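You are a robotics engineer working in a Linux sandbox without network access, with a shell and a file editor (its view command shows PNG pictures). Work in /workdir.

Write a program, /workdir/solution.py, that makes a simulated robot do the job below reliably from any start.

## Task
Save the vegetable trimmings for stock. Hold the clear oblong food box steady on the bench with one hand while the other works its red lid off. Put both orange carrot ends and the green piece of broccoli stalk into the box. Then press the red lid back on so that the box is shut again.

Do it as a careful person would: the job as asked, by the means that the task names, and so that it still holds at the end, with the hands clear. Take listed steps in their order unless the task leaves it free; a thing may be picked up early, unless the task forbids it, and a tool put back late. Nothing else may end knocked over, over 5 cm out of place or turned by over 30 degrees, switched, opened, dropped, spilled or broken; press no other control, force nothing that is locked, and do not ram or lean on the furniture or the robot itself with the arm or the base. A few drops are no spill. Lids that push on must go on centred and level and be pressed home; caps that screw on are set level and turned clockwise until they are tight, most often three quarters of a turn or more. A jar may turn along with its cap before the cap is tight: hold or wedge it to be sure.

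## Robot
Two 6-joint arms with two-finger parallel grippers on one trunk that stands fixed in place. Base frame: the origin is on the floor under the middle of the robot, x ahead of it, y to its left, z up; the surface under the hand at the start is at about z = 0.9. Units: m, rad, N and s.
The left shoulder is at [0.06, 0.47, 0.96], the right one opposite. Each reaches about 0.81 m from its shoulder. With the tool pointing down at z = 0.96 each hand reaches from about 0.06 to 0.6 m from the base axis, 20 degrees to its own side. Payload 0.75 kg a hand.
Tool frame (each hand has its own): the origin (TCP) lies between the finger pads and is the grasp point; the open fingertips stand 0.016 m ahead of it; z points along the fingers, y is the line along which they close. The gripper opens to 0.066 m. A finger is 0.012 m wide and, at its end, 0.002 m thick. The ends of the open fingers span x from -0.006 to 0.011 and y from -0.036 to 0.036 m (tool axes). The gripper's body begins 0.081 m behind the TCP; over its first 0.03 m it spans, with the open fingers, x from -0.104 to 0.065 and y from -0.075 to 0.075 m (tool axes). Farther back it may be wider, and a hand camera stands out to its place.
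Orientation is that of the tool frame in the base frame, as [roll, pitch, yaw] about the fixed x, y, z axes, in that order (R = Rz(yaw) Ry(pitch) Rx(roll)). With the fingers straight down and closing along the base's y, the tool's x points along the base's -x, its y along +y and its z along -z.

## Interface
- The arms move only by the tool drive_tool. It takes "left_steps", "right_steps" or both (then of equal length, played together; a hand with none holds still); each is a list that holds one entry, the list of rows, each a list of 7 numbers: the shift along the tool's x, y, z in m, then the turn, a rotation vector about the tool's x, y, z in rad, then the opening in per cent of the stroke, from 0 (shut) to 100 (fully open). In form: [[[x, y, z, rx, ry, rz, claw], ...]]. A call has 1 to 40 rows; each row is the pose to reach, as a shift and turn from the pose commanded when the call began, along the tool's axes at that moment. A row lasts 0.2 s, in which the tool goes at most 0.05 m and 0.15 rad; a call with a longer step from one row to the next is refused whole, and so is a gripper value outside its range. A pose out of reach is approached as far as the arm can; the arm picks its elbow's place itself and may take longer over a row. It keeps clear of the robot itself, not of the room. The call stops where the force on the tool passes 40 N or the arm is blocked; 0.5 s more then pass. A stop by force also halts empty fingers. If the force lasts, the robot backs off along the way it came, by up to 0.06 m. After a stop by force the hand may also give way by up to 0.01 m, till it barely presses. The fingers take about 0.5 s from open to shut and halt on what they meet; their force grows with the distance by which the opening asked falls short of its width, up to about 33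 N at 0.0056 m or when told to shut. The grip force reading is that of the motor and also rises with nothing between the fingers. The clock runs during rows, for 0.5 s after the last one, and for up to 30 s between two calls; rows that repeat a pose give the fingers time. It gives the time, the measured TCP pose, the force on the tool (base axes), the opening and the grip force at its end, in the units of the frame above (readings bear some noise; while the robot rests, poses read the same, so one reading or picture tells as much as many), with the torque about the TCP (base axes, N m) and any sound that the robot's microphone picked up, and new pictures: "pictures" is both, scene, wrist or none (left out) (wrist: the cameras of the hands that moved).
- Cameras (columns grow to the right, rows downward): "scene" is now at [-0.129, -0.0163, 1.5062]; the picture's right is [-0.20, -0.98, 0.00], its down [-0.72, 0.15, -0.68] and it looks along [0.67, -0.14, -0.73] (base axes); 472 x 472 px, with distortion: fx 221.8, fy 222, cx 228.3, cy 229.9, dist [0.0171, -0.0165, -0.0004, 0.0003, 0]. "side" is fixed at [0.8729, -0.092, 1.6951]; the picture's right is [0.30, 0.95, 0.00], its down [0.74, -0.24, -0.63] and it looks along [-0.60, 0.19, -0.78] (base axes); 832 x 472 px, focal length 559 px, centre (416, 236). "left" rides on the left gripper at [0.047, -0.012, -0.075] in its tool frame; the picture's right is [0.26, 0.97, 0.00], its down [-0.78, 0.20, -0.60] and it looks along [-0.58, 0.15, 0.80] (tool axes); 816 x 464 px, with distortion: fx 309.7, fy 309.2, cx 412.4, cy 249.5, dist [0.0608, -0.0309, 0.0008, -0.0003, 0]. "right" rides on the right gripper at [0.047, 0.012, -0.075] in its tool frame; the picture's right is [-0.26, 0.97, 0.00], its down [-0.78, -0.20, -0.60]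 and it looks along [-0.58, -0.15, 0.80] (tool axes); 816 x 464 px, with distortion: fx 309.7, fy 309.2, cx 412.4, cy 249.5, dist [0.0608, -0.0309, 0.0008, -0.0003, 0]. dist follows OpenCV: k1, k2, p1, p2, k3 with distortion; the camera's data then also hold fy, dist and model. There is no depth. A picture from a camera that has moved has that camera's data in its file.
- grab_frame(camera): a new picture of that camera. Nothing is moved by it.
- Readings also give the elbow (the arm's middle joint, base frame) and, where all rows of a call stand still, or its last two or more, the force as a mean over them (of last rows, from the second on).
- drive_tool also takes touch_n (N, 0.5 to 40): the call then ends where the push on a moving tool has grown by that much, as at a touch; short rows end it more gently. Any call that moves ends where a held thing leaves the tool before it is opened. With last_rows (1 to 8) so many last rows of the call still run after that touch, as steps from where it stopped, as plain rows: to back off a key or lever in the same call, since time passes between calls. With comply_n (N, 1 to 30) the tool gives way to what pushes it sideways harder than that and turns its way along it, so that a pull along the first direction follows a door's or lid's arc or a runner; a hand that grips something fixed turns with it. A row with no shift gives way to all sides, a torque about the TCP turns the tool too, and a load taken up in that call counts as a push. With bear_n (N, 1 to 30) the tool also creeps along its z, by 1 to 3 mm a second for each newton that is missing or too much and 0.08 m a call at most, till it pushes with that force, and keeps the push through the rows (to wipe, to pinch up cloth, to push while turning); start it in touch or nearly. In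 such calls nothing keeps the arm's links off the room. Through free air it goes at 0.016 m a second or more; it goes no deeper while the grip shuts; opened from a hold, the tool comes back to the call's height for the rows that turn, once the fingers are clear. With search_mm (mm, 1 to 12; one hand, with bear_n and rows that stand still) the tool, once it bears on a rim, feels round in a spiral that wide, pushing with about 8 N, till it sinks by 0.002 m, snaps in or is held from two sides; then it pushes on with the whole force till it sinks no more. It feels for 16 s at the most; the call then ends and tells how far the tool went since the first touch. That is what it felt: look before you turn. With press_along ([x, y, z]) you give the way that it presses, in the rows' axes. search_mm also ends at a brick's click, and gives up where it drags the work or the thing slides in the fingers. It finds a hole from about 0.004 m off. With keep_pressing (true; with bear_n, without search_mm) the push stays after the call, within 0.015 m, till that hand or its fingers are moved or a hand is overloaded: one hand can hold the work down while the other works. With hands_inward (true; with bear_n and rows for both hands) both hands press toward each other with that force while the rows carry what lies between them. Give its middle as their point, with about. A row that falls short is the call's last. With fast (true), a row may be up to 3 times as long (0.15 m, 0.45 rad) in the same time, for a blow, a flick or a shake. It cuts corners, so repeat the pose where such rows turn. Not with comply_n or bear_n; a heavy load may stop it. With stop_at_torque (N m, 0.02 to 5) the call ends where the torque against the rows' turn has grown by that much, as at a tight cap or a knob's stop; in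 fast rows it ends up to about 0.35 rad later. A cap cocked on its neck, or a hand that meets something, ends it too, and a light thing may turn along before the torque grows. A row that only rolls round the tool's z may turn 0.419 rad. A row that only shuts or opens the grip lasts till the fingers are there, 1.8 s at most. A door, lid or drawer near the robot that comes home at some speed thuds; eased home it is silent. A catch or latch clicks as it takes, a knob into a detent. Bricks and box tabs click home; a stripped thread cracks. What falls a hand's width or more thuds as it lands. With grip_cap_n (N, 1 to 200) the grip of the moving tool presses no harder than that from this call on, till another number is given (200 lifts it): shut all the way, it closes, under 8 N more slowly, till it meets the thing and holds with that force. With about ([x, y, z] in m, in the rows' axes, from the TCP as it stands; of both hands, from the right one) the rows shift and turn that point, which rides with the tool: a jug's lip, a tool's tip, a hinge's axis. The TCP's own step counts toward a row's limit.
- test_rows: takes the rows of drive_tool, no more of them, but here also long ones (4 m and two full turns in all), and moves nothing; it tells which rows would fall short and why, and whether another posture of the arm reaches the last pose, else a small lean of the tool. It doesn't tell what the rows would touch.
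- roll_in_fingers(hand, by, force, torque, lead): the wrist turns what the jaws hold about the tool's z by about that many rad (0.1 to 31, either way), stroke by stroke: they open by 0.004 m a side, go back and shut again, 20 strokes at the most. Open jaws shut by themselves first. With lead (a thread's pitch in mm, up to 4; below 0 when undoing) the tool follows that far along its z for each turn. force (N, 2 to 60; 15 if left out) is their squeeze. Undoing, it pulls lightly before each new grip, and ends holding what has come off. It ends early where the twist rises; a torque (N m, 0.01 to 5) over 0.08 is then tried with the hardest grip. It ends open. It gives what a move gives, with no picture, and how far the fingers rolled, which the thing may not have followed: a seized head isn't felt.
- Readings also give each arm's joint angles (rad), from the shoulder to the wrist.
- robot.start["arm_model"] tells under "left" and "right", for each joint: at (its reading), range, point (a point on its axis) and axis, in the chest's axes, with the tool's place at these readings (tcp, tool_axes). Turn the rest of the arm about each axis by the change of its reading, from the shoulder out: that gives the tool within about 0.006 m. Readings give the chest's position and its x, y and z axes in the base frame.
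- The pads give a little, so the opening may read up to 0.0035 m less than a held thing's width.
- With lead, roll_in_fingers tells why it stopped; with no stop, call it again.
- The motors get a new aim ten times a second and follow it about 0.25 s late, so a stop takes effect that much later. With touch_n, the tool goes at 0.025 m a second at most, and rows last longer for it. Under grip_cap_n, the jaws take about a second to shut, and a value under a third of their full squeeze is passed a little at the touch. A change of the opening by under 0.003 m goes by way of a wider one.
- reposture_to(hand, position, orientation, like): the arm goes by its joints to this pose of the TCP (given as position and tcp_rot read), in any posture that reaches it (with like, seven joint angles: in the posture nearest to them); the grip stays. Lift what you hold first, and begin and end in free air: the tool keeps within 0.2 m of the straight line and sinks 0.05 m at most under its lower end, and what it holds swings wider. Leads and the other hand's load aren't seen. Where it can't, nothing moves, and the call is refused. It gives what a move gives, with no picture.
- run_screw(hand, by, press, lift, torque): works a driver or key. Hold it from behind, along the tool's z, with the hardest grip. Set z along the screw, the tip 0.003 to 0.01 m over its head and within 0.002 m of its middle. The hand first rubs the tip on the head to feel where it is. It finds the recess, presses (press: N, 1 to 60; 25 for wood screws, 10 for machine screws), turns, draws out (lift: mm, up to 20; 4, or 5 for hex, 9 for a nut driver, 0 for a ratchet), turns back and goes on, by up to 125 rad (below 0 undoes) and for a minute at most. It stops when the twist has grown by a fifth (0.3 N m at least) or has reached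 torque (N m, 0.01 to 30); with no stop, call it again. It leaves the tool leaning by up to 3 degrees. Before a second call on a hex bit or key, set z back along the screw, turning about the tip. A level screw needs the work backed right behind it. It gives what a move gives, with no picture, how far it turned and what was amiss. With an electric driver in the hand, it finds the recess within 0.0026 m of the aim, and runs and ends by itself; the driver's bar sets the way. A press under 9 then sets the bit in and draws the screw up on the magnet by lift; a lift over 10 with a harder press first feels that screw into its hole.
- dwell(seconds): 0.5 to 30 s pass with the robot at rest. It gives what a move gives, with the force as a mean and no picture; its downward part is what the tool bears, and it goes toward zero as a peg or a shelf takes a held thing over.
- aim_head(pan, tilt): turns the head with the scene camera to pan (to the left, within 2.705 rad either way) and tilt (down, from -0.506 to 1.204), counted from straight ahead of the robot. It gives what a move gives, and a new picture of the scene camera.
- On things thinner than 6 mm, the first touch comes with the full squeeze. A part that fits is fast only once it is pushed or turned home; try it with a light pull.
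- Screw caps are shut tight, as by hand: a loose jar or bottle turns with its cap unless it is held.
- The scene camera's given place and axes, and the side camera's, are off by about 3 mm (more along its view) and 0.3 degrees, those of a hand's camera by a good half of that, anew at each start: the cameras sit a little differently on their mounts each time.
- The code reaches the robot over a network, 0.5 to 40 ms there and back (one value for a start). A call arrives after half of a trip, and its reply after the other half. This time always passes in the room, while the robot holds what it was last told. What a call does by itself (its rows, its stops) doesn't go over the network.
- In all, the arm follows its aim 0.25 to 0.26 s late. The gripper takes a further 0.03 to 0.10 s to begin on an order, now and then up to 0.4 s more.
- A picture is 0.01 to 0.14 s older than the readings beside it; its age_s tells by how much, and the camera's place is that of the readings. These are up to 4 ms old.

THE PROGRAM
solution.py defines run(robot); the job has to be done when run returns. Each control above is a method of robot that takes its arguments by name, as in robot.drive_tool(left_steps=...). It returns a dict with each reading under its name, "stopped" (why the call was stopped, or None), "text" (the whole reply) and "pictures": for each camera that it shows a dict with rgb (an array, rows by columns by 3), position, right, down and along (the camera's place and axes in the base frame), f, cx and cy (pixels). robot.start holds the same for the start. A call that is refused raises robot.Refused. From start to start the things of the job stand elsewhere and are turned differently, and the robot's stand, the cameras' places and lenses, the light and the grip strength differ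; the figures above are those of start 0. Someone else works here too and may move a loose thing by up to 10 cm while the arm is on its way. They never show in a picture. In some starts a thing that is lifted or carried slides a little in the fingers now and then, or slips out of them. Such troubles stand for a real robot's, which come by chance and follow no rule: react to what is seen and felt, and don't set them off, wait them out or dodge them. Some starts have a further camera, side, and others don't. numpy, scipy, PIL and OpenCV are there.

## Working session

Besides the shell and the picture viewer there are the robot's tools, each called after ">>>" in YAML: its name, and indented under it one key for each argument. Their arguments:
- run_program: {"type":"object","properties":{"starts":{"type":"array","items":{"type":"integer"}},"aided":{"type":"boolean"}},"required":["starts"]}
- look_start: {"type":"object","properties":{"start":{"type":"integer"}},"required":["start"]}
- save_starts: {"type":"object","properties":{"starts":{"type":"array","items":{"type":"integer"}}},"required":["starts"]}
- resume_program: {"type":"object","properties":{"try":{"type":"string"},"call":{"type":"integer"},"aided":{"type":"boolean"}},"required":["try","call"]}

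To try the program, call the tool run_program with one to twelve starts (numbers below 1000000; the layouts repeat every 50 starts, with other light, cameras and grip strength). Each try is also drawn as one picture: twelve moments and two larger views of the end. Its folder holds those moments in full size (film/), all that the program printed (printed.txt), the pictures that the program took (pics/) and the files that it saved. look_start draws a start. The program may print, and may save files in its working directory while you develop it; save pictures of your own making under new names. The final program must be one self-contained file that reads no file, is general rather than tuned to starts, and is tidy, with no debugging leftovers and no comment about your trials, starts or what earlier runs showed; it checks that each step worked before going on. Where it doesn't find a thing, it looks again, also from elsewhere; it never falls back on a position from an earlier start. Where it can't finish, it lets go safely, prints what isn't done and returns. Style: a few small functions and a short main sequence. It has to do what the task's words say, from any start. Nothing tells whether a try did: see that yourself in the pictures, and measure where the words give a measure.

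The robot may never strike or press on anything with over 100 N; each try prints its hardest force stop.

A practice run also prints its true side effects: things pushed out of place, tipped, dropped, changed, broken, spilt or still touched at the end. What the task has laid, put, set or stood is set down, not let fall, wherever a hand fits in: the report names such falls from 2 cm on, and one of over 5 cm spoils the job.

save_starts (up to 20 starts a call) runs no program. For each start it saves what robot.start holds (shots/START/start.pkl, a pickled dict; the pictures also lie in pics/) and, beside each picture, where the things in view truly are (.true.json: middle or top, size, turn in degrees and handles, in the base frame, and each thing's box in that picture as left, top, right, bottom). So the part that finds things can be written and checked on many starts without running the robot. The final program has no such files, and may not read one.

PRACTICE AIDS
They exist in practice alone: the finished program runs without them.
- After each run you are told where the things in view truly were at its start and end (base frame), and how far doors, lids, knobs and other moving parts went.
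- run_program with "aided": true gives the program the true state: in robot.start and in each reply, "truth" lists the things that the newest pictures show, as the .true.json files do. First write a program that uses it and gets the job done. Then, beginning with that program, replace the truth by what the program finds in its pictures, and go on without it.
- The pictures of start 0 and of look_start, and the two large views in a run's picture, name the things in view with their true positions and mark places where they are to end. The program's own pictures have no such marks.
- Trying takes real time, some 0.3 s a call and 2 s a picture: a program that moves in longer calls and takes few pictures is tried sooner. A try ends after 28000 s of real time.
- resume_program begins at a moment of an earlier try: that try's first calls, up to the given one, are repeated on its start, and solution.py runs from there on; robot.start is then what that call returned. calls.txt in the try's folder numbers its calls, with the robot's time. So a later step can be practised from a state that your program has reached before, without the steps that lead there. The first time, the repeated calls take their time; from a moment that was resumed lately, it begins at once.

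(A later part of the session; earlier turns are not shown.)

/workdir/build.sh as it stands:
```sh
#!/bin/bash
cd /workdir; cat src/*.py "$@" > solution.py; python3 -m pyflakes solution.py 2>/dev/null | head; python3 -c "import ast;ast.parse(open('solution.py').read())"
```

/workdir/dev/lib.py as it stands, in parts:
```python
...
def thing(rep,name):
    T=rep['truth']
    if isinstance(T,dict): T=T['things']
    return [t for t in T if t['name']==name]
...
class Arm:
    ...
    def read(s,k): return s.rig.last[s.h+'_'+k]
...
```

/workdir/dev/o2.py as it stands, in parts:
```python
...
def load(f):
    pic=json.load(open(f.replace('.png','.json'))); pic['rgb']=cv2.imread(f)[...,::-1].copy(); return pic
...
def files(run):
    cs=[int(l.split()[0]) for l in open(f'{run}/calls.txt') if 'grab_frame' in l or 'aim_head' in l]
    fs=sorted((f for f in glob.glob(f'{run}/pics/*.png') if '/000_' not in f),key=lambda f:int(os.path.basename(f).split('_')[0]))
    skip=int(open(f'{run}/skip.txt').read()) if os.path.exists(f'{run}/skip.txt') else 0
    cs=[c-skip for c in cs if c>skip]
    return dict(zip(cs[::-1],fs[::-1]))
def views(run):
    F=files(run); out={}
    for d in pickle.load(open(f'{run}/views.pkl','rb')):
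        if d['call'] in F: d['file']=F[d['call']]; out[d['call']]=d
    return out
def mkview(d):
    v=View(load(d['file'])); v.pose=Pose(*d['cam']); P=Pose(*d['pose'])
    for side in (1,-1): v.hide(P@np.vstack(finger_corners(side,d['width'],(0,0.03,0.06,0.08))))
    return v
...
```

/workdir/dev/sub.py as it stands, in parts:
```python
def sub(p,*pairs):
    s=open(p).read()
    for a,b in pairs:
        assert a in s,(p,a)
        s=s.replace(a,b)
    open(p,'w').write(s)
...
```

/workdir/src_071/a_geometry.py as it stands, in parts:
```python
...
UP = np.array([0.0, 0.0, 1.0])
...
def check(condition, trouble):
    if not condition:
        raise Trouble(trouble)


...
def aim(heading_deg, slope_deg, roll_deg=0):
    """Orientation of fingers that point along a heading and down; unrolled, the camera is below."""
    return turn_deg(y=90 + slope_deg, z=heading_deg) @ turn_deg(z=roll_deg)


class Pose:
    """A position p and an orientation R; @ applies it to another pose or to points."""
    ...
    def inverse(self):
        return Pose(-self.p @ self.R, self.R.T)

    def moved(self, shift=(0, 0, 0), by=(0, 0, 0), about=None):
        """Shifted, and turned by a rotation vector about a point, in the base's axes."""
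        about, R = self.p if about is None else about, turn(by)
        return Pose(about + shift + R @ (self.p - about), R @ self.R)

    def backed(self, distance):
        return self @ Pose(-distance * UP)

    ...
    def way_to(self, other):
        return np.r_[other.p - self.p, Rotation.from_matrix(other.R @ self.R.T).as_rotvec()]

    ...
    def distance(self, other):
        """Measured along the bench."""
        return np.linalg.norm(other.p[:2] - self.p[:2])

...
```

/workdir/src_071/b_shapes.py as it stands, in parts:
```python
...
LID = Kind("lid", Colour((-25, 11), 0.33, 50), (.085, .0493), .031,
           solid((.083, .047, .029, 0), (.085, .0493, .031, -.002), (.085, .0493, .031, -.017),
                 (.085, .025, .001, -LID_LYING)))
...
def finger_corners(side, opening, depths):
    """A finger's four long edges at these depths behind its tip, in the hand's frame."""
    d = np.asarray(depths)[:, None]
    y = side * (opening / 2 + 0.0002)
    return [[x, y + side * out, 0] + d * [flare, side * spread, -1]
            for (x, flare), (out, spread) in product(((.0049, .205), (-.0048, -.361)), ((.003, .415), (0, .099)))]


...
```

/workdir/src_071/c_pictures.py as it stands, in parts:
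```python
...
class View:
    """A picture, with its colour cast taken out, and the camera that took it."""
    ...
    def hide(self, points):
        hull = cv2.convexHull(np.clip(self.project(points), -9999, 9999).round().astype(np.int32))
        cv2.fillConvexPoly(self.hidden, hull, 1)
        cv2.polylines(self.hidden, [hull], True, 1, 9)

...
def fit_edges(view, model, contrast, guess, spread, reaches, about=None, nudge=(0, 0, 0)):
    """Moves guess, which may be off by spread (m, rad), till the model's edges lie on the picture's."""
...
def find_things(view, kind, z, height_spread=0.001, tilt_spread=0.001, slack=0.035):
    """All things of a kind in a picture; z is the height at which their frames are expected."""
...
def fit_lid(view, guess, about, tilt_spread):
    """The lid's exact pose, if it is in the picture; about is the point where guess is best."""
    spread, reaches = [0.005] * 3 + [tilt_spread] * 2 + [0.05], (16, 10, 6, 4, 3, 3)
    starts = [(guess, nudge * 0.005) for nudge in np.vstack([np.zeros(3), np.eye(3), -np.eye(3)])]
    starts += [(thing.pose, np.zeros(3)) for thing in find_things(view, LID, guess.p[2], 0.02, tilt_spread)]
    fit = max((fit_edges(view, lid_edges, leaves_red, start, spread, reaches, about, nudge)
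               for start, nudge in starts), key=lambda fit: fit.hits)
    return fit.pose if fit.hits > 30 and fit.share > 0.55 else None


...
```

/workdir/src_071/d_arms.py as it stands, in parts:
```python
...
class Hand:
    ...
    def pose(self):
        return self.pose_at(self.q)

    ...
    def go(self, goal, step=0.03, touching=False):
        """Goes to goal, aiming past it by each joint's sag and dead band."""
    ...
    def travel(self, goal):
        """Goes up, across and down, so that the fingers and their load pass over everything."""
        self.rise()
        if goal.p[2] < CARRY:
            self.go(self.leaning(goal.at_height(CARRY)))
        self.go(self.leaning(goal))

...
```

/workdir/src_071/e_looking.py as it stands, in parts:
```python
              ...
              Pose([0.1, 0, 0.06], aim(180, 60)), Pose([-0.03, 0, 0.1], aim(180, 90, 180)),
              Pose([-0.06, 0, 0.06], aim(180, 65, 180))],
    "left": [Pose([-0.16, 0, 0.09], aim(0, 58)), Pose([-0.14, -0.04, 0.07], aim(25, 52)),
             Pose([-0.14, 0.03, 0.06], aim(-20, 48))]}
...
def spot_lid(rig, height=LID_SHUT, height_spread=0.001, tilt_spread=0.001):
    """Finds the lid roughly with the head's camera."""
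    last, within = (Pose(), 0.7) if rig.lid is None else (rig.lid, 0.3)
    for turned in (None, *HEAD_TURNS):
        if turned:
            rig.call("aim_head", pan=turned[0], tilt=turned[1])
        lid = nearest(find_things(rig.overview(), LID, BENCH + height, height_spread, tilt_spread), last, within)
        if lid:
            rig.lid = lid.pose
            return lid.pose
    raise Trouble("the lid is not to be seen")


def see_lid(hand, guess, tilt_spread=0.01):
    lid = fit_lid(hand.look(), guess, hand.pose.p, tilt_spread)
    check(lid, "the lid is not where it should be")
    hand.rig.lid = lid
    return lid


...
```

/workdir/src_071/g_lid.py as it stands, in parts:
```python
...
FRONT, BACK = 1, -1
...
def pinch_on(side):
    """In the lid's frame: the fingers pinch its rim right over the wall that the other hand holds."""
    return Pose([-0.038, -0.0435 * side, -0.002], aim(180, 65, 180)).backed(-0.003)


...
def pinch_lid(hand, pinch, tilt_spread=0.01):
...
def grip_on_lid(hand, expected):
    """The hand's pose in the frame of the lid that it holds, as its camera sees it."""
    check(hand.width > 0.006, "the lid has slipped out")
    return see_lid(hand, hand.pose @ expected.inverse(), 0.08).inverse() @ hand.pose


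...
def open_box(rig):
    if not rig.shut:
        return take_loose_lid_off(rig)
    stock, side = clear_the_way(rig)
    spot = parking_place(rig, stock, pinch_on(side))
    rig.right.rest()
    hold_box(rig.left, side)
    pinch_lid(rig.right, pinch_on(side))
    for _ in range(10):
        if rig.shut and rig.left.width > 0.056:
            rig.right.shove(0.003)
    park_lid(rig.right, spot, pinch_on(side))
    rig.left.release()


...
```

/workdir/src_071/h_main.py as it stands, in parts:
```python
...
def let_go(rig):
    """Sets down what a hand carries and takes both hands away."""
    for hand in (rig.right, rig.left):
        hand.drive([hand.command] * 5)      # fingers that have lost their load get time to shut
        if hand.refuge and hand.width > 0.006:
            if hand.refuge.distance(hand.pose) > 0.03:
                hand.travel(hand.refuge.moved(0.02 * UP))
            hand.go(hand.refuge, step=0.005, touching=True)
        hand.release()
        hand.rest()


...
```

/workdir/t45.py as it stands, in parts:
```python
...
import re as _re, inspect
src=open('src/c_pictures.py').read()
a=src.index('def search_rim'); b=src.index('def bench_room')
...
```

```bash
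cd /workdir; cat dev/o2.py | head -40; cat > t61.py <<'E'
exec(open('/workdir/dev/o2.py').read())
import glob,sys,time
np.set_printoptions(precision=1,suppress=True)
for run in sorted(glob.glob(sys.argv[1])):
    V=views(run); F=files(run)
    for c,d in V.items():
        if d['hand']!='right' or not 0.006<d['width']<0.014 or c not in F: continue
        v=View(load(F[c])); v.pose=Pose(*d['cam']); pose=Pose(*d['pose'])
        for side in (1,-1): v.hide(pose@np.vstack(finger_corners(side,d['width'],(0,.03,.06,.08))))
        best=None
        for side in (FRONT,BACK):
            guess=pose@pinch_on(side).inverse()
            spread, reaches = [0.005] * 3 + [0.08] * 2 + [0.05], (16, 10, 6, 4, 3, 3)
            A=[fit_edges(v, lid_edges, leaves_red, guess, spread, reaches, pose.p, n*0.005) for n in np.vstack([np.zeros(3), np.eye(3), -np.eye(3)])]
            if best is None or max(f.hits for f in A)>max(f.hits for f in best[2]): best=(side,guess,A)
            if max(f.share for f in A)>0.8: break
        side,guess,A=best
        B=[fit_edges(v, lid_edges, leaves_red, t.pose, spread, reaches, pose.p) for t in find_things(v, LID, guess.p[2], 0.02, 0.08)]
        C=[fit_edges(v, lid_edges, leaves_red, guess.moved(by=0.1*n,about=pose.p), spread, reaches, pose.p) for n in np.vstack([np.eye(3)[:2], -np.eye(3)[:2]])]
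        def s(X):
            if not X: return '-'
            f=max(X,key=lambda f:f.hits); w=pinch_on(side).way_to(f.pose.inverse()@pose)
            return '%d %.2f n%d %s %s'%(f.hits,f.share,sum(g.hits>=f.hits-3 for g in X),w[:3]*1000,np.degrees(w[3:]))
        print(run[5:],c,side,'|',s(A),'|',s(B),'|',s(C),flush=True)
E
(OMP_NUM_THREADS=1 timeout 200 python3 t61.py 'runs/071_start43*' > o1.txt &  OMP_NUM_THREADS=1 timeout 200 python3 t61.py 'runs/071_start44*' > o2.txt; wait); cat o1.txt o2.txt
```

```text
import json,sys,glob,os,pickle,time
exec(''.join(open('/workdir/src/'+f).read() for f in sorted(os.listdir('/workdir/src')) if f.endswith('.py')))
np.set_printoptions(precision=4, suppress=True, linewidth=170)
def load(f):
    pic=json.load(open(f.replace('.png','.json'))); pic['rgb']=cv2.imread(f)[...,::-1].copy(); return pic
def grid(ims,cols,f):
    H=max(i.shape[0] for i in ims); W=max(i.shape[1] for i in ims)
    ims=[cv2.copyMakeBorder(i,0,H-i.shape[0],0,W-i.shape[1],0) for i in ims]
    while len(ims)%cols: ims.append(np.zeros_like(ims[0]))
    cv2.imwrite(f,np.vstack([np.hstack(ims[i:i+cols]) for i in range(0,len(ims),cols)]))
def TRUE(s):
    out={}
    for f in glob.glob(f'/workdir/shots/{s}/pics/*.true.json'):
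        for t in json.load(open(f))['things']: out[(t['name'],tuple(t.get('centre',t.get('top',[0,0,0]))))]=t
    return list(out.values())
def bgr(view): return np.clip(view.rgb[...,::-1],0,255).astype(np.uint8).copy()
def dots(im,view,pts,col=(0,255,0),s=1):
    for a in view.project(pts):
        if np.abs(a).max()<5000: cv2.circle(im,tuple(int(round(x)) for x in (a+.5)*s-.5),1 if s>1 else 0,col,-1)
    return im
def files(run):
    cs=[int(l.split()[0]) for l in open(f'{run}/calls.txt') if 'grab_frame' in l or 'aim_head' in l]
    fs=sorted((f for f in glob.glob(f'{run}/pics/*.png') if '/000_' not in f),key=lambda f:int(os.path.basename(f).split('_')[0]))
    skip=int(open(f'{run}/skip.txt').read()) if os.path.exists(f'{run}/skip.txt') else 0
    cs=[c-skip for c in cs if c>skip]
    return dict(zip(cs[::-1],fs[::-1]))
def views(run):
    F=files(run); out={}
    for d in pickle.load(open(f'{run}/views.pkl','rb')):
        if d['call'] in F: d['file']=F[d['call']]; out[d['call']]=d
    return out
def mkview(d):
    v=View(load(d['file'])); v.pose=Pose(*d['cam']); P=Pose(*d['pose'])
    for side in (1,-1): v.hide(P@np.vstack(finger_corners(side,d['width'],(0,0.03,0.06,0.08))))
    return v
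def label(im,t): cv2.putText(im,str(t),(6,22),0,0.7,(0,255,255),2); return im
071_start435 58 -1 | 56 1.00 n7 [-1.3 -0.2  3.1] [-1.3 -3.8  0.3] | 55 1.00 n1 [-1.1 -0.2  4.2] [-0.7 -4.3  0.1] | 57 1.00 n3 [-1.1 -0.2  4.1] [-0.7 -3.8  0.2]
071_start435 61 -1 | 57 1.00 n7 [-1.2 -0.2  4. ] [-0.7 -3.2  0.2] | 52 0.93 n1 [-1.7 -0.2  3.1] [-1.4 -4.5  0.2] | 56 1.00 n2 [-0.9 -0.2  5.4] [ 0.1 -3.5  0.1]
071_start435 200 1 | 60 1.00 n7 [2.  0.2 3. ] [-0.1 -0.   1.1] | 26 0.46 n1 [ -7.5   5.5 -26.3] [18.1 -3.  -1.9] | 61 1.00 n3 [2.3 0.4 4.2] [-1.   0.1  1.1]
071_start435 203 1 | 59 0.98 n7 [2.  0.4 3.2] [ 0.7 -1.5  0.2] | - | 59 0.98 n4 [1.9 0.4 3. ] [ 0.8 -1.6  0.2]
071_start436 82 -1 | 57 1.00 n7 [-0.5  0.2  3.9] [-0.9 -1.  -0.1] | 57 0.98 n1 [0.4 0.1 7.4] [ 1.2 -1.  -0.4] | 57 1.00 n4 [-0.8  0.   3.5] [-1.1 -1.4 -0. ]
071_start436 85 -1 | 56 0.97 n7 [-0.9 -0.1  4.3] [-0.5 -0.9  0. ] | 55 0.95 n1 [-0.1 -0.1  7.7] [ 1.5 -1.3 -0.2] | 57 0.98 n2 [-0.5 -0.1  5.5] [ 0.2 -0.7 -0.1]
071_start436 198 1 | 53 0.96 n7 [2.5 0.2 3. ] [ 1.  -1.  -0.2] | - | 54 0.98 n3 [2.7 0.3 3.9] [ 0.4 -0.9 -0.1]
071_start436 201 1 | 54 1.00 n7 [ 2.4 -0.1  2.5] [ 1.8 -0.5 -0.2] | - | 55 1.00 n3 [2.7 0.1 3.6] [ 1.  -0.4 -0.2]
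071_start437 84 -1 | 61 0.95 n7 [0.6 0.1 3.7] [-0.4 -0.6  0.4] | 62 0.98 n1 [1.2 0.  5.9] [ 0.9 -0.8  0.2] | 62 0.98 n4 [1.1 0.1 5. ] [ 0.4 -0.5  0.2]
071_start437 87 -1 | 60 0.95 n7 [ 0.2 -0.1  3.6] [-0.3 -0.5  0.5] | 60 0.95 n1 [ 1.1 -0.1  6.5] [ 1.3 -0.6  0.2] | 63 1.00 n1 [ 1.  -0.   5.3] [0.7 0.1 0.3]
071_start437 201 1 | 51 0.98 n7 [ 2.3 -0.   2.6] [ 1.  -0.3  0.8] | - | 51 0.98 n3 [ 2.2 -0.   2.5] [ 1.1 -0.4  0.8]
071_start437 204 1 | 51 0.98 n7 [ 2.3 -0.2  2.4] [1.5 0.2 0.8] | - | 51 0.98 n3 [ 2.3 -0.2  2.2] [1.6 0.1 0.8]
071_start438 114 -1 | 49 0.98 n7 [-0.2 -0.1  3.7] [-0.2 -0.8 -0.4] | 43 0.86 n1 [ 0.6 -0.4  7.4] [ 1.5 -3.2 -1.5] | 50 1.00 n4 [ 0.1 -0.1  4.7] [ 0.3 -0.7 -0.5]
071_start438 117 -1 | 49 0.96 n7 [-0.5 -0.3  3.6] [-0.6 -3.  -0.1] | 48 0.94 n1 [ 0.8 -0.4  7.4] [ 1.7 -3.3 -1. ] | 49 0.96 n4 [-0.3 -0.2  3.8] [-0.4 -2.5 -0.1]
071_start438 243 1 | 59 1.00 n7 [1.6 0.3 2.8] [ 3.5 -0.8 -1. ] | 49 0.78 n1 [ -2.5   0.5 -10.8] [12.5 -1.2 -1.3] | 59 1.00 n4 [1.5 0.3 2.8] [ 3.6 -0.9 -1. ]
071_start438 246 1 | 58 0.98 n7 [1.5 0.2 2.5] [ 4.  -0.5 -1. ] | - | 58 0.98 n4 [1.5 0.2 2.4] [ 4.1 -0.5 -1. ]
071_start439 80 -1 | 53 1.00 n7 [ 1.  -0.2  3.6] [-0.2 -1.4 -0.4] | 54 0.96 n1 [ 1.3 -0.2  4.5] [ 0.3 -1.3 -0.5] | 53 0.98 n4 [ 1.2 -0.2  3.8] [-0.1 -1.  -0.4]
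071_start439 83 -1 | 51 0.94 n7 [ 0.6 -0.3  3.2] [-0.4 -1.4 -0.3] | 51 0.96 n1 [ 0.9 -0.3  3.9] [-0.  -1.3 -0.4] | 52 0.95 n4 [ 1.  -0.2  3.6] [-0.1 -0.9 -0.4]
071_start439 196 1 | 58 1.00 n7 [2.  0.1 3.1] [-0.5 -0.   0.6] | - | 58 1.00 n3 [1.9 0.1 2.9] [-0.4 -0.1  0.6]
071_start439 199 1 | 57 0.98 n7 [ 1.9 -0.2  2.3] [0.5 0.2 0.5] | - | 57 0.98 n4 [ 1.8 -0.1  2.3] [0.5 0.2 0.5]
071_start440 56 -1 | 58 0.98 n7 [-0.9 -0.3  3.3] [ 0.  -0.6 -0.2] | 38 0.66 n1 [ 1.4 -2.1 17.6] [ 9.2 -0.5 -0.5] | 59 1.00 n4 [-0.7 -0.2  3.4] [ 0.1 -0.1 -0.3]
071_start440 59 -1 | 59 0.95 n7 [-0.7 -0.3  3.7] [-0.3 -3.8  0.3] | 44 0.71 n1 [-2.8 -0.3 -2.6] [-4.4 -5.7  1. ] | 60 0.98 n3 [-0.4 -0.3  4.9] [ 0.5 -3.5  0.2]
071_start440 173 1 | 51 0.96 n7 [2.3 0.1 2.3] [0.4 0.2 0.5] | - | 52 0.96 n4 [2.6 0.3 3.3] [-0.4  0.3  0.5]
071_start440 176 1 | 55 1.00 n7 [2.8 0.  2.9] [ 1.4 -2.6  0. ] | - | 55 1.00 n3 [2.7 0.  2.8] [ 1.5 -2.7  0. ]
071_start441 61 -1 | 62 1.00 n7 [-0.3 -0.3  3.7] [-0.  -0.3 -0.1] | 48 0.80 n1 [ 2.3 -0.5 12. ] [ 5.   0.4 -0.7] | 61 0.98 n4 [-0.6 -0.3  3.3] [-0.2 -0.6 -0. ]
071_start441 64 -1 | 56 0.90 n7 [-0.5 -0.3  3.5] [-0.1 -0.1 -0.1] | 59 0.95 n1 [ 0.6 -0.3  7.4] [ 2.2 -0.2 -0.3] | 62 1.00 n2 [ 0.2 -0.2  5.4] [ 1.   0.2 -0.3]
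071_start441 199 1 | 50 0.96 n7 [1.1 0.1 2.4] [ 0.5 -0.1  0.5] | - | 53 1.00 n3 [1.6 0.5 4.2] [-0.8  0.   0.5]
071_start441 202 1 | 51 1.00 n7 [ 1.1 -0.   1.8] [1.3 0.4 0.4] | - | 53 1.00 n3 [1.6 0.2 3.5] [0.  0.5 0.4]
071_start442 83 -1 | 63 0.97 n7 [-1.9 -0.2  3.8] [-0.3 -1.4  0.2] | - | 62 0.97 n4 [-2.1 -0.2  2.6] [-1.  -1.5  0.3]
071_start442 86 -1 | 61 0.92 n7 [-1.6 -0.3  4.7] [ 0.2 -4.1  0.3] | 46 0.74 n1 [-5.2 -1.2 -9.1] [-8.6 -7.   1.6] | 63 0.95 n4 [-1.9 -0.3  3.9] [-0.4 -4.8  0.4]
071_start442 220 1 | 0 0.00 n7 [ 0. -0.  0.] [0. 0. 0.] | - | 0 0.00 n4 [-0. -0.  0.] [ 0.  -5.3  2.2]
071_start442 268 1 | 53 1.00 n7 [ 2.8 -0.   2. ] [1.5 1.  0.9] | - | 54 1.00 n3 [3.4 0.3 3.9] [0.1 1.1 0.9]
071_start442 271 1 | 53 1.00 n7 [ 2.8 -0.   2.3] [1.5 0.6 1. ] | - | 54 1.00 n3 [3.1 0.1 3.1] [0.8 0.8 1. ]
071_start443 86 -1 | 58 1.00 n7 [-3.2 -0.2  3.9] [ 0.1 -0.7  0.1] | - | 58 1.00 n4 [-3.4 -0.3  3.8] [ 0.  -1.   0.2]
071_start443 89 -1 | 58 0.97 n7 [-3.2 -0.3  4.1] [ 0.4 -0.   0.1] | 54 0.95 n1 [-3.5 -0.3  3.2] [-0.2  0.   0.3] | 56 0.95 n4 [-3.5 -0.3  3.8] [ 0.2 -0.6  0.2]
071_start443 201 1 | 57 1.00 n7 [1.8 0.1 2.8] [-0.3 -0.   0.9] | - | 59 1.00 n3 [2.1 0.4 3.8] [-1.1  0.1  0.9]
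071_start443 204 1 | 56 0.98 n7 [ 1.9 -0.1  2.5] [0.3 0.4 0.8] | - | 56 0.98 n4 [ 1.9 -0.1  2.4] [0.4 0.3 0.8]
071_start444 60 1 | 56 1.00 n7 [-1.7  0.2  2.8] [-0.3 -1.3  0.4] | - | 56 1.00 n3 [-1.7  0.2  2.7] [-0.2 -1.4  0.4]
071_start444 63 1 | 57 1.00 n7 [-1.8  0.2  3.1] [ 1.  -3.9 -0.1] | 13 0.29 n1 [2.5 4.3 4.2] [ -0.5 -12.5  14.6] | 57 1.00 n4 [-1.8  0.2  2.9] [ 1.1 -4.  -0.1]
071_start444 177 1 | 52 0.96 n7 [1.3 0.1 2.8] [ 0.3 -0.4  0.5] | - | 54 1.00 n3 [1.6 0.4 4.4] [-0.9 -0.3  0.5]
071_start444 180 1 | 53 0.98 n7 [ 1.2 -0.1  2.4] [1.  0.1 0.4] | - | 54 1.00 n3 [1.7 0.2 4.2] [-0.4  0.2  0.4]
071_start445 83 1 | 58 0.98 n7 [-2.3  0.2  2.8] [ 0.1 -0.9  0.3] | - | 59 1.00 n3 [-1.9  0.7  4.9] [-1.5 -0.9  0.3]
071_start445 86 1 | 58 0.98 n7 [-2.5  0.2  2.9] [ 0.2 -1.1  0.3] | - | 59 1.00 n3 [-2.1  0.5  4.5] [-1.  -1.   0.3]
071_start445 220 1 | 56 0.98 n7 [1.5 0.1 2.3] [ 1.3 -1.3 -0.8] | - | 57 1.00 n3 [1.7 0.4 3.4] [ 0.4 -1.3 -0.7]
071_start445 223 1 | 57 1.00 n7 [1.6 0.2 2.8] [ 1.2 -0.9 -0.7] | - | 57 1.00 n4 [1.6 0.2 2.7] [ 1.2 -1.  -0.8]
071_start446 84 1 | 52 1.00 n7 [-1.8  0.2  2.6] [ 0.3 -0.6  0.2] | - | 52 1.00 n3 [-1.9  0.1  2.3] [ 0.5 -0.7  0.2]
071_start446 87 1 | 52 1.00 n7 [-2.   0.2  2.7] [ 0.3 -0.8  0.2] | - | 53 1.00 n4 [-1.6  0.4  3.9] [-0.6 -0.6  0.2]
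071_start446 201 1 | 51 0.98 n7 [1.6 0.1 2.3] [ 0.3 -0.2  0.8] | - | 52 1.00 n3 [1.8 0.3 3.1] [-0.2 -0.1  0.8]
071_start446 204 1 | 52 1.00 n7 [1.8 0.1 2.7] [0.5 0.2 0.8] | - | 52 1.00 n2 [1.7 0.1 2.5] [0.6 0.2 0.8]
```

```bash
cd /workdir; cat dev/sub.py; python3 - <<'E'
import re,glob,numpy as np
R=[]
for f in sorted(glob.glob('runs/0[4-7]*/log.txt')):
    for l in open(f):
        if '= grip_on_lid' in l:
            p=np.array(re.search(r'\[([^]]*)\]',l).group(1).split(),float); t=float(re.search(r' t([\d.]+)',l).group(1))
            e=np.array([-38,np.sign(p[1])*43.5,-2]); R.append((np.linalg.norm(p-e),f[5:-8],p,t))
R.sort(key=lambda r:-r[0]); print(len(R))
for r in R[:25]: print('%.1f'%r[0],*r[1:])
E
cat dev/e25.py
```

```text
def sub(p,*pairs):
    s=open(p).read()
    for a,b in pairs:
        assert a in s,(p,a)
        s=s.replace(a,b)
    open(p,'w').write(s)
def between(p,a,b,new):
    s=open(p).read(); i=s.index(a); j=s.index(b,i) if b else len(s)
    open(p,'w').write(s[:i]+new+s[j:])
490
24.0 063_start318 [-38.9 -37.2  21.1] 32.8
21.6 069_start355 [-36.6 -42.6 -23.5] 16.7
7.0 042_start126 [-40.1 -43.6  -8.7] 25.9
5.8 042_start126 [-40.2 -43.5  -7.4] 25.5
5.3 041_start73 [-41.6 -42.5   1.7] 22.4
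4.9 071_start443 [-42.3  43.2   0.4] 24.7
4.7 056_start317 [-37.2  43.3   2.6] 24.4
4.7 071_start443 [-42.5  43.3  -0.8] 24.3
4.6 045_start203 [-40.3  43.4   2. ] 24.0
4.5 050_start212 [-41.8 -43.3   0.4] 23.4
4.5 040_start25 [-40.8  43.4   1.5] 24.4
4.5 050_start212 [-41.9 -43.    0.1] 23.4
4.4 057_start270 [-41.9  43.4   0. ] 25.3
4.3 057_start355 [-40.3  43.3   1.6] 24.2
4.3 057_start369 [-42.1 -43.2  -0.9] 23.3
4.2 057_start270 [-42.2  43.4  -1.5] 24.8
4.2 041_start73 [-42.2 -43.3  -2.3] 24.3
4.2 040_start6 [-42.  -43.2  -0.8] 25.1
4.2 043_start160 [-40.4  43.2   1.4] 23.8
4.1 041_start76 [-41.5  43.3   0.2] 22.5
4.1 040_start6 [-42.  -43.2  -1.1] 25.1
4.1 043_start176 [-41.   43.4   0.8] 24.3
4.1 049_start204 [-40.5  43.2   1.2] 24.6
4.1 049_start204 [-40.6  43.3   1.1] 24.7
4.0 063_start318 [-41.7 -41.9  -1.7] 24.3

_park = park_lid
def park_lid(hand, spot, pinch):
    if _S.get('done'): return _park(hand, spot, pinch)
    _S['done'] = 1
    r = np.random.default_rng(int(abs(hand.pose.p[0]) * 1e6) % 9973); share = r.uniform(0.08, 0.75)
    for lift in (0.006, 0.014, 0.02): hand.go(hand.pose.moved(lift * UP), step=0.004, touching=True)
    hand.refuge = spot @ pinch
    way = spot.p - hand.rig.box.p
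    hand.travel(hand.pose.moved(share * way * [1, 1, 0] + [r.uniform(-.015, .015), 0, 0]))
    log('DROP at share', round(share, 2))
    hand.jaws(hand.width + 0.003); hand.jaws(0)
    raise Trouble('injected slip')
def fill_box(rig): pass
```

```bash
cd /workdir; grep -A8 "grip_on_lid \[-38.9 -37.2" runs/063_start318/log.txt | cut -c1-150; grep -A8 "grip_on_lid \[-36.6 -42.6 -23.5" runs/069_start355/log.txt | cut -c1-150
python3 - <<'E'
exec(open('dev/sub.py').read())
sub('src/c_pictures.py',
("""    starts += [(thing.pose, np.zeros(3)) for thing in find_things(view, LID, guess.p[2], 0.02, tilt_spread)]
""","""    starts += [(thing.pose, np.zeros(3)) for thing in find_things(view, LID, guess.p[2], 0.02, tilt_spread)
               if thing.pose.R[:, 2] @ guess.R[:, 2] > np.cos(0.1 + 2 * tilt_spread)]
"""))
sub('src/e_looking.py',("(rig.lid, 0.3)","(rig.lid, 0.45)"))
sub('src/g_lid.py',
("aim(180, 65, 180)).backed(-0.003)\n","aim(180, 65, 180))\n"),
("    pinch_lid(rig.right, pinch_on(side))\n","    pinch_lid(rig.right, pinch_on(side).backed(-0.003))\n"),
("""    return see_lid(hand, hand.pose @ expected.inverse(), 0.08).inverse() @ hand.pose
""","""    grip = see_lid(hand, hand.pose @ expected.inverse(), 0.08).inverse() @ hand.pose
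    check(np.linalg.norm(grip.p - expected.p) < 0.012, "the lid does not sit well in the fingers")
    return grip
"""))
sub('src/h_main.py',
("""        if hand.refuge and hand.width > 0.006:
            if hand.refuge.distance(hand.pose) > 0.03:
                hand.travel(hand.refuge.moved(0.02 * UP))
            hand.go(hand.refuge, step=0.005, touching=True)
""","""        refuge, hand.refuge = hand.refuge, None      # a way that is blocked is not tried twice
        if refuge and hand.width > 0.006:
            if refuge.distance(hand.pose) > 0.03:
                hand.travel(refuge.moved(0.02 * UP))
            hand.go(refuge, step=0.005, touching=True)
"""))
E
diff -r src src_071; cat > t62.py <<'E'
exec(open('/workdir/dev/o2.py').read())
np.set_printoptions(precision=1,suppress=True)
V=views('runs/071_start442'); d=list(V.values()); d=[x for x in d if x['hand']=='right'][-1]
mount=Pose(*d['pose']).inverse()@Pose(*d['cam'])
F=files('runs/072_start507')
rng=np.random.default_rng(0)
for k in range(10):
    v=View(load(F[270])); pose=v.pose@mount.inverse()
    if k: pose=pose.moved(rng.normal(0,.001,3),rng.normal(0,.005,3))
    for side in (1,-1): v.hide(pose@np.vstack(finger_corners(side,0.011,(0,.03,.06,.08))))
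    lid=fit_lid(v,pose@pinch_on(FRONT).inverse(),pose.p,0.08)
    if lid: g=lid.inverse()@pose; print(g.p*1000,np.degrees(pinch_on(FRONT).way_to(g)[3:]))
    else: print(None)
for run,key in (('runs/063_start318',0),('runs/069_start355',0)):
    for c,d in views(run).items():
        if d['hand']=='right' and 0.006<d['width']<0.014:
            pose=Pose(*d['pose']); out=[]
            for side in (1,-1):
                lid=fit_lid(mkview(d),pose@pinch_on(side).inverse(),pose.p,0.08)
                out+=[None] if not lid else [(lid.inverse()@pose).p*1000,np.degrees(pinch_on(side).way_to(lid.inverse()@pose)[3:])]
            print(run,c,*out)
E
OMP_NUM_THREADS=1 python3 t62.py
```

```text
= grip_on_lid [-38.9 -37.2  21.1] y179.1 t32.8 
   [26] ** stopped in row 2 (right hand): the held thing left the tool; the commanded pose is now the measured one []
[28] jaws right 0.009 {} -> 0.008 0.1
[29] go right [ 254. -407.  999.] off [ 0.5 -0.5 -2.5] [ 0.3 -0.3  0.5] q [2.49 0.53 1.24 1.13] w 0.008
= spot_lid [ 312.5 -408.   936.8] y-77.1 t2.1 
[34] look right
= fit_lid [ 317.8 -416.1  927.4] y-79.5 t0.9 
[36] look right
= fit_lid [ 318.7 -416.2  927.7] y-79.7 t0.5 
= grip_on_lid [-36.6 -42.6 -23.5] y-178.5 t16.7 
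   [45] ** stopped in row 5 (right hand): the force on the tool passed its limit at 40 N (the readings are from after the stop); the commanded pose is
[47] jaws right 0.0197 {} -> 0.0199 0.1
[48] go right [ 272. -383.  963.] off [-1.7 -1.2 -1.7] [-1.1  0.2  0.3] q [ 2.41 -0.24  1.1   2.27] w 0.0199
= spot_lid [ 322.8 -412.5  940.2] y-79.9 t3.0 
[53] look right
= fit_lid [ 333.2 -419.9  924.9] y-83.0 t2.0 
[55] look right
= fit_lid [ 333.3 -420.3  927.1] y-82.9 t0.2 
diff -r src/c_pictures.py src_071/c_pictures.py
202,203c202
<     starts += [(thing.pose, np.zeros(3)) for thing in find_things(view, LID, guess.p[2], 0.02, tilt_spread)
<                if thing.pose.R[:, 2] @ guess.R[:, 2] > np.cos(0.1 + 2 * tilt_spread)]
---
>     starts += [(thing.pose, np.zeros(3)) for thing in find_things(view, LID, guess.p[2], 0.02, tilt_spread)]
diff -r src/e_looking.py src_071/e_looking.py
16c16
<     last, within = (Pose(), 0.7) if rig.lid is None else (rig.lid, 0.45)
---
>     last, within = (Pose(), 0.7) if rig.lid is None else (rig.lid, 0.3)
diff -r src/g_lid.py src_071/g_lid.py
20c20
<     return Pose([-0.038, -0.0435 * side, -0.002], aim(180, 65, 180))
---
>     return Pose([-0.038, -0.0435 * side, -0.002], aim(180, 65, 180)).backed(-0.003)
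77,79c77
<     grip = see_lid(hand, hand.pose @ expected.inverse(), 0.08).inverse() @ hand.pose
<     check(np.linalg.norm(grip.p - expected.p) < 0.012, "the lid does not sit well in the fingers")
<     return grip
---
>     return see_lid(hand, hand.pose @ expected.inverse(), 0.08).inverse() @ hand.pose
108c106
<     pinch_lid(rig.right, pinch_on(side).backed(-0.003))
---
>     pinch_lid(rig.right, pinch_on(side))
diff -r src/h_main.py src_071/h_main.py
7,11c7,10
<         refuge, hand.refuge = hand.refuge, None      # a way that is blocked is not tried twice
<         if refuge and hand.width > 0.006:
<             if refuge.distance(hand.pose) > 0.03:
<                 hand.travel(refuge.moved(0.02 * UP))
<             hand.go(refuge, step=0.005, touching=True)
---
>         if hand.refuge and hand.width > 0.006:
>             if hand.refuge.distance(hand.pose) > 0.03:
>                 hand.travel(hand.refuge.moved(0.02 * UP))
>             hand.go(hand.refuge, step=0.005, touching=True)
[-34.  -41.3   0.4] [ 5.   0.7 -1.4]
[-34.2 -41.    0.7] [ 5.3  0.8 -1.2]
[-34.1 -40.2  -0.1] [ 4.5  0.4 -1.2]
[-33.7 -43.9   0. ] [ 5.2  0.5 -1.3]
[-34.7 -40.9   0.3] [ 4.9  1.1 -1.3]
[-33.7 -40.7  -0.5] [ 5.1  0.5 -1.2]
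[-34.  -42.3   0.5] [ 5.1  0.9 -1.4]
[-34.5 -41.7   0.9] [ 5.6  1.2 -1. ]
[-34.6 -39.9  -0.1] [ 4.5  0.8 -1. ]
[-35.  -39.5  -0.3] [ 4.9  0.5 -1.1]
runs/069_start355 185 None None
runs/069_start355 196 None None
```

```bash
cd /workdir; python3 - <<'E'
exec(open('dev/sub.py').read())
sub('src/c_pictures.py',("np.cos(0.1 + 2 * tilt_spread)]","np.cos(max(4 * tilt_spread, 0.15))]"))
E
OMP_NUM_THREADS=1 python3 t62.py | head -4; cat dev/mock.py | head -60; ./build.sh dev/trace.py; OMP_NUM_THREADS=1 timeout 400 python3 dev/mock.py | tail -15
```

```text
[-34.  -41.3   0.4] [ 5.   0.7 -1.4]
[-34.2 -41.    0.7] [ 5.3  0.8 -1.2]
[-34.1 -40.2  -0.1] [ 4.5  0.4 -1.2]
[-33.7 -43.9   0. ] [ 5.2  0.5 -1.3]
# kinematic mock of the robot and of perception, for planning/reach checks
exec(open('/workdir/dev/o2.py').read())
import io,contextlib
class W: pass
class Ref(Exception): pass
class MockRobot:
    Refused=Ref
    def __init__(s,st): s.start={k:v for k,v in st.items()}
def setup(s,box=None,veg=None):
    st=pickle.load(open(f'/workdir/shots/{s}/start.pkl','rb')); T=TRUE(s); c=[t for t in T if t['name']=='lid'][0]['centre']
    W.origin=on_bench(c[0],c[1],-90); W.box=W.origin if box is None else box(W.origin); W.lid=W.box.moved(LID_SHUT*UP)
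    W.veg=[[k,on_bench(*t['centre'][:2],t['yaw'])] for k in(CARROT,STALK) for t in T if t['name']==k.name]
    if veg: veg(W.veg)
    W.held={}; W.width={'left':STROKE,'right':STROKE}; W.notes=[]; W.moves=0; W.shut=True; W.rows=0; W.minq5=9; W.low=9; W.picks=[]
    return MockRobot(st)
def fixed_room(points):
    l=W.origin.inverse()@points; p=l[...,:2]
    d=[p[...,1]+0.07,np.linalg.norm(p-[-0.22,0.315],axis=-1)-0.135,np.linalg.norm(p-[0.29,0.22],axis=-1)-0.06,0.33-p[...,1],np.linalg.norm(p-[-0.44,0.225],axis=-1)-0.06]
    for k,P in [(BOX,W.box),(LID,W.lid)]+W.veg: d.append(outside_by(P.inverse()@points,k.half_sides,k.radius)-0.004)
    if W.shut: d.append(outside_by(W.box.inverse()@points-[0,0.055,0],LID.half_sides,LID.radius)-0.01)
    return np.min(d,0)
bench_room=lambda v,m: fixed_room
Rig.view=lambda s,c: c
class _V(str):
    rgb=np.zeros((1,1,3)); hue=0
    def without(s,*a): return s
Hand.look=lambda s: _V(s.name)
Hand.learn_errors=lambda s,a,b: 0
Hand.width=property(lambda s: W.width[s.name])
def find_box(rig):
    lid=spot_lid(rig); rig.box=on_bench(*lid.p[:2],lid.yaw_deg); rig.home=rig.home or rig.box
    for hand in (rig.right,rig.left):
        for l in LID_LOOKOUTS[hand.name]: hand.travel(lid@l)
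        hand.rest()
fit_lid=lambda *a,**k: W.lid
fit_box=lambda *a,**k: W.box
def find_things(v,kind,*a,**k): return [Thing(LID,W.lid)] if kind is LID else [Thing(kk,P) for kk,P in W.veg if kk is kind]
def drive(s,poses,**o):
    if 'grip_cap_n' in o or s.opening>W.width[s.name]+1e-6 or s.name not in W.held and s.opening>0.0516 or s.name not in W.held and s.opening!=0.0515:
        P=s.pose; w=s.opening
        if s.name in W.held and w>W.width[s.name]:
            i=W.held.pop(s.name)[0]
            if isinstance(i,int): p=W.veg[i][1]; W.veg[i][1]=on_bench(*p.p[:2],p.yaw_deg)
            if i=='lid' and W.lid.p[2]>0.95: W.lid=W.box.moved(LID_SHUT*UP); W.shut=s.rig.shut=True
        elif s.name in W.held: w=W.width[s.name]
        elif 'grip_cap_n' in o and w==0.0515: w=0.063; W.held[s.name]=('box',None)
        elif 'grip_cap_n' in o and w==0:
            for i,(k,Q) in enumerate(W.veg):
                if np.linalg.norm(Q.p-P.p)<0.012: W.held[s.name]=(i,P.inverse()@Q); w=2*k.half_sides[1]; W.picks.append(s.name[0]+k.name[0]+'%d'%np.degrees(np.arccos(min(1,-P.R[2,2]))).round())
            if s.name not in W.held and np.linalg.norm((W.box.inverse()@P.p)[:2]-[0.03,-0.043])<0.003: W.held[s.name]=('slide',P.inverse()@W.box); w=0.007; W.picks.append('SLIDE')
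            if s.name not in W.held: W.held[s.name]=('lid',P.inverse()@W.lid if W.lid.p[2]>0.95 else pinch_on(FRONT).inverse()); w=0.011
        W.width[s.name]=w
    for b,a in zip([s.command]+poses,poses):
        way=b.way_to(a); n=1+int(max(np.linalg.norm(way[:3])/0.042,np.linalg.norm(way[3:])/0.13))
        for i in range(n):
            q=s.chain.solve(b.moved(*np.split(way*(i+1)/n,2)),s.q); W.rows+=1
            if q is None: W.notes.append('noIK '+s.name); continue
            if np.abs(q-s.q).max()>0.45: W.notes.append('jump %s %s'%(s.name,(q-s.q).round(2)))
            if q[4]<0.07: W.notes.append('singular %s %s'%(s.name,q.round(2)))
            s.q=q; P=s.pose; pts=P@hand_points(W.width[s.name]); h=W.held.get(s.name,(None,))[0]
20 OK picks=rc18 rc0 rc18 lb0 rb30 in c-36 c36 b0 rows=1085   10s
21 OK picks=rc0 rc36 lb0 rb30 in c-36 c36 b0 rows=1000   4s
22 OK picks=rc12 rc6 rc12 rb12 in c-36 c36 b0 rows=1003   4s
23 OK picks=rc0 rc0 rc0 rb0 in c36 c-36 b0 rows=930   4s
24 OK picks=rc0 rc24 rb0 in c-36 c36 b0 rows=873   3s
25 OK picks=rc30 rc0 rc24 rb30 in c-36 c36 b0 rows=983   5s
26 OK picks=rc12 rc24 rb6 in c-36 c36 b0 rows=873   3s
27 OK picks=rc0 rc0 rb0 in c-36 c36 b0 rows=889   3s
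28 OK picks=rc12 rc12 rc12 rb0 in c-36 c36 b0 rows=1022   5s
29 OK picks=rc0 lc12 rc24 lb0 rb30 in c-36 c36 b0 rows=1098   6s
30 OK picks=rc6 rc24 rb18 in c-36 c36 b0 rows=902   3s
31 OK picks=rc24 rb36 lc30 rc24 in c-36 c0 b36 rows=994   4s
32 OK picks=rc0 rc6 rb12 in c36 c-36 b0 rows=893   3s
33 OK picks=rc12 rc12 rc6 lb12 rb30 in c36 c-36 b0 rows=1161   33s
34 OK picks=rc0 rc18 rb30 in c-36 c36 b0 rows=841   3s
```

```bash
cd /workdir; ./build.sh; rm -rf src_075; cp -r src src_075; cp solution.py solution_075.py; awk 'length>120' solution.py | wc -l; grep -n "truth\|open(\|pickle" solution.py | head; ls runs | grep -c "start6[0-9][0-9]"
```

```text
0
0
```

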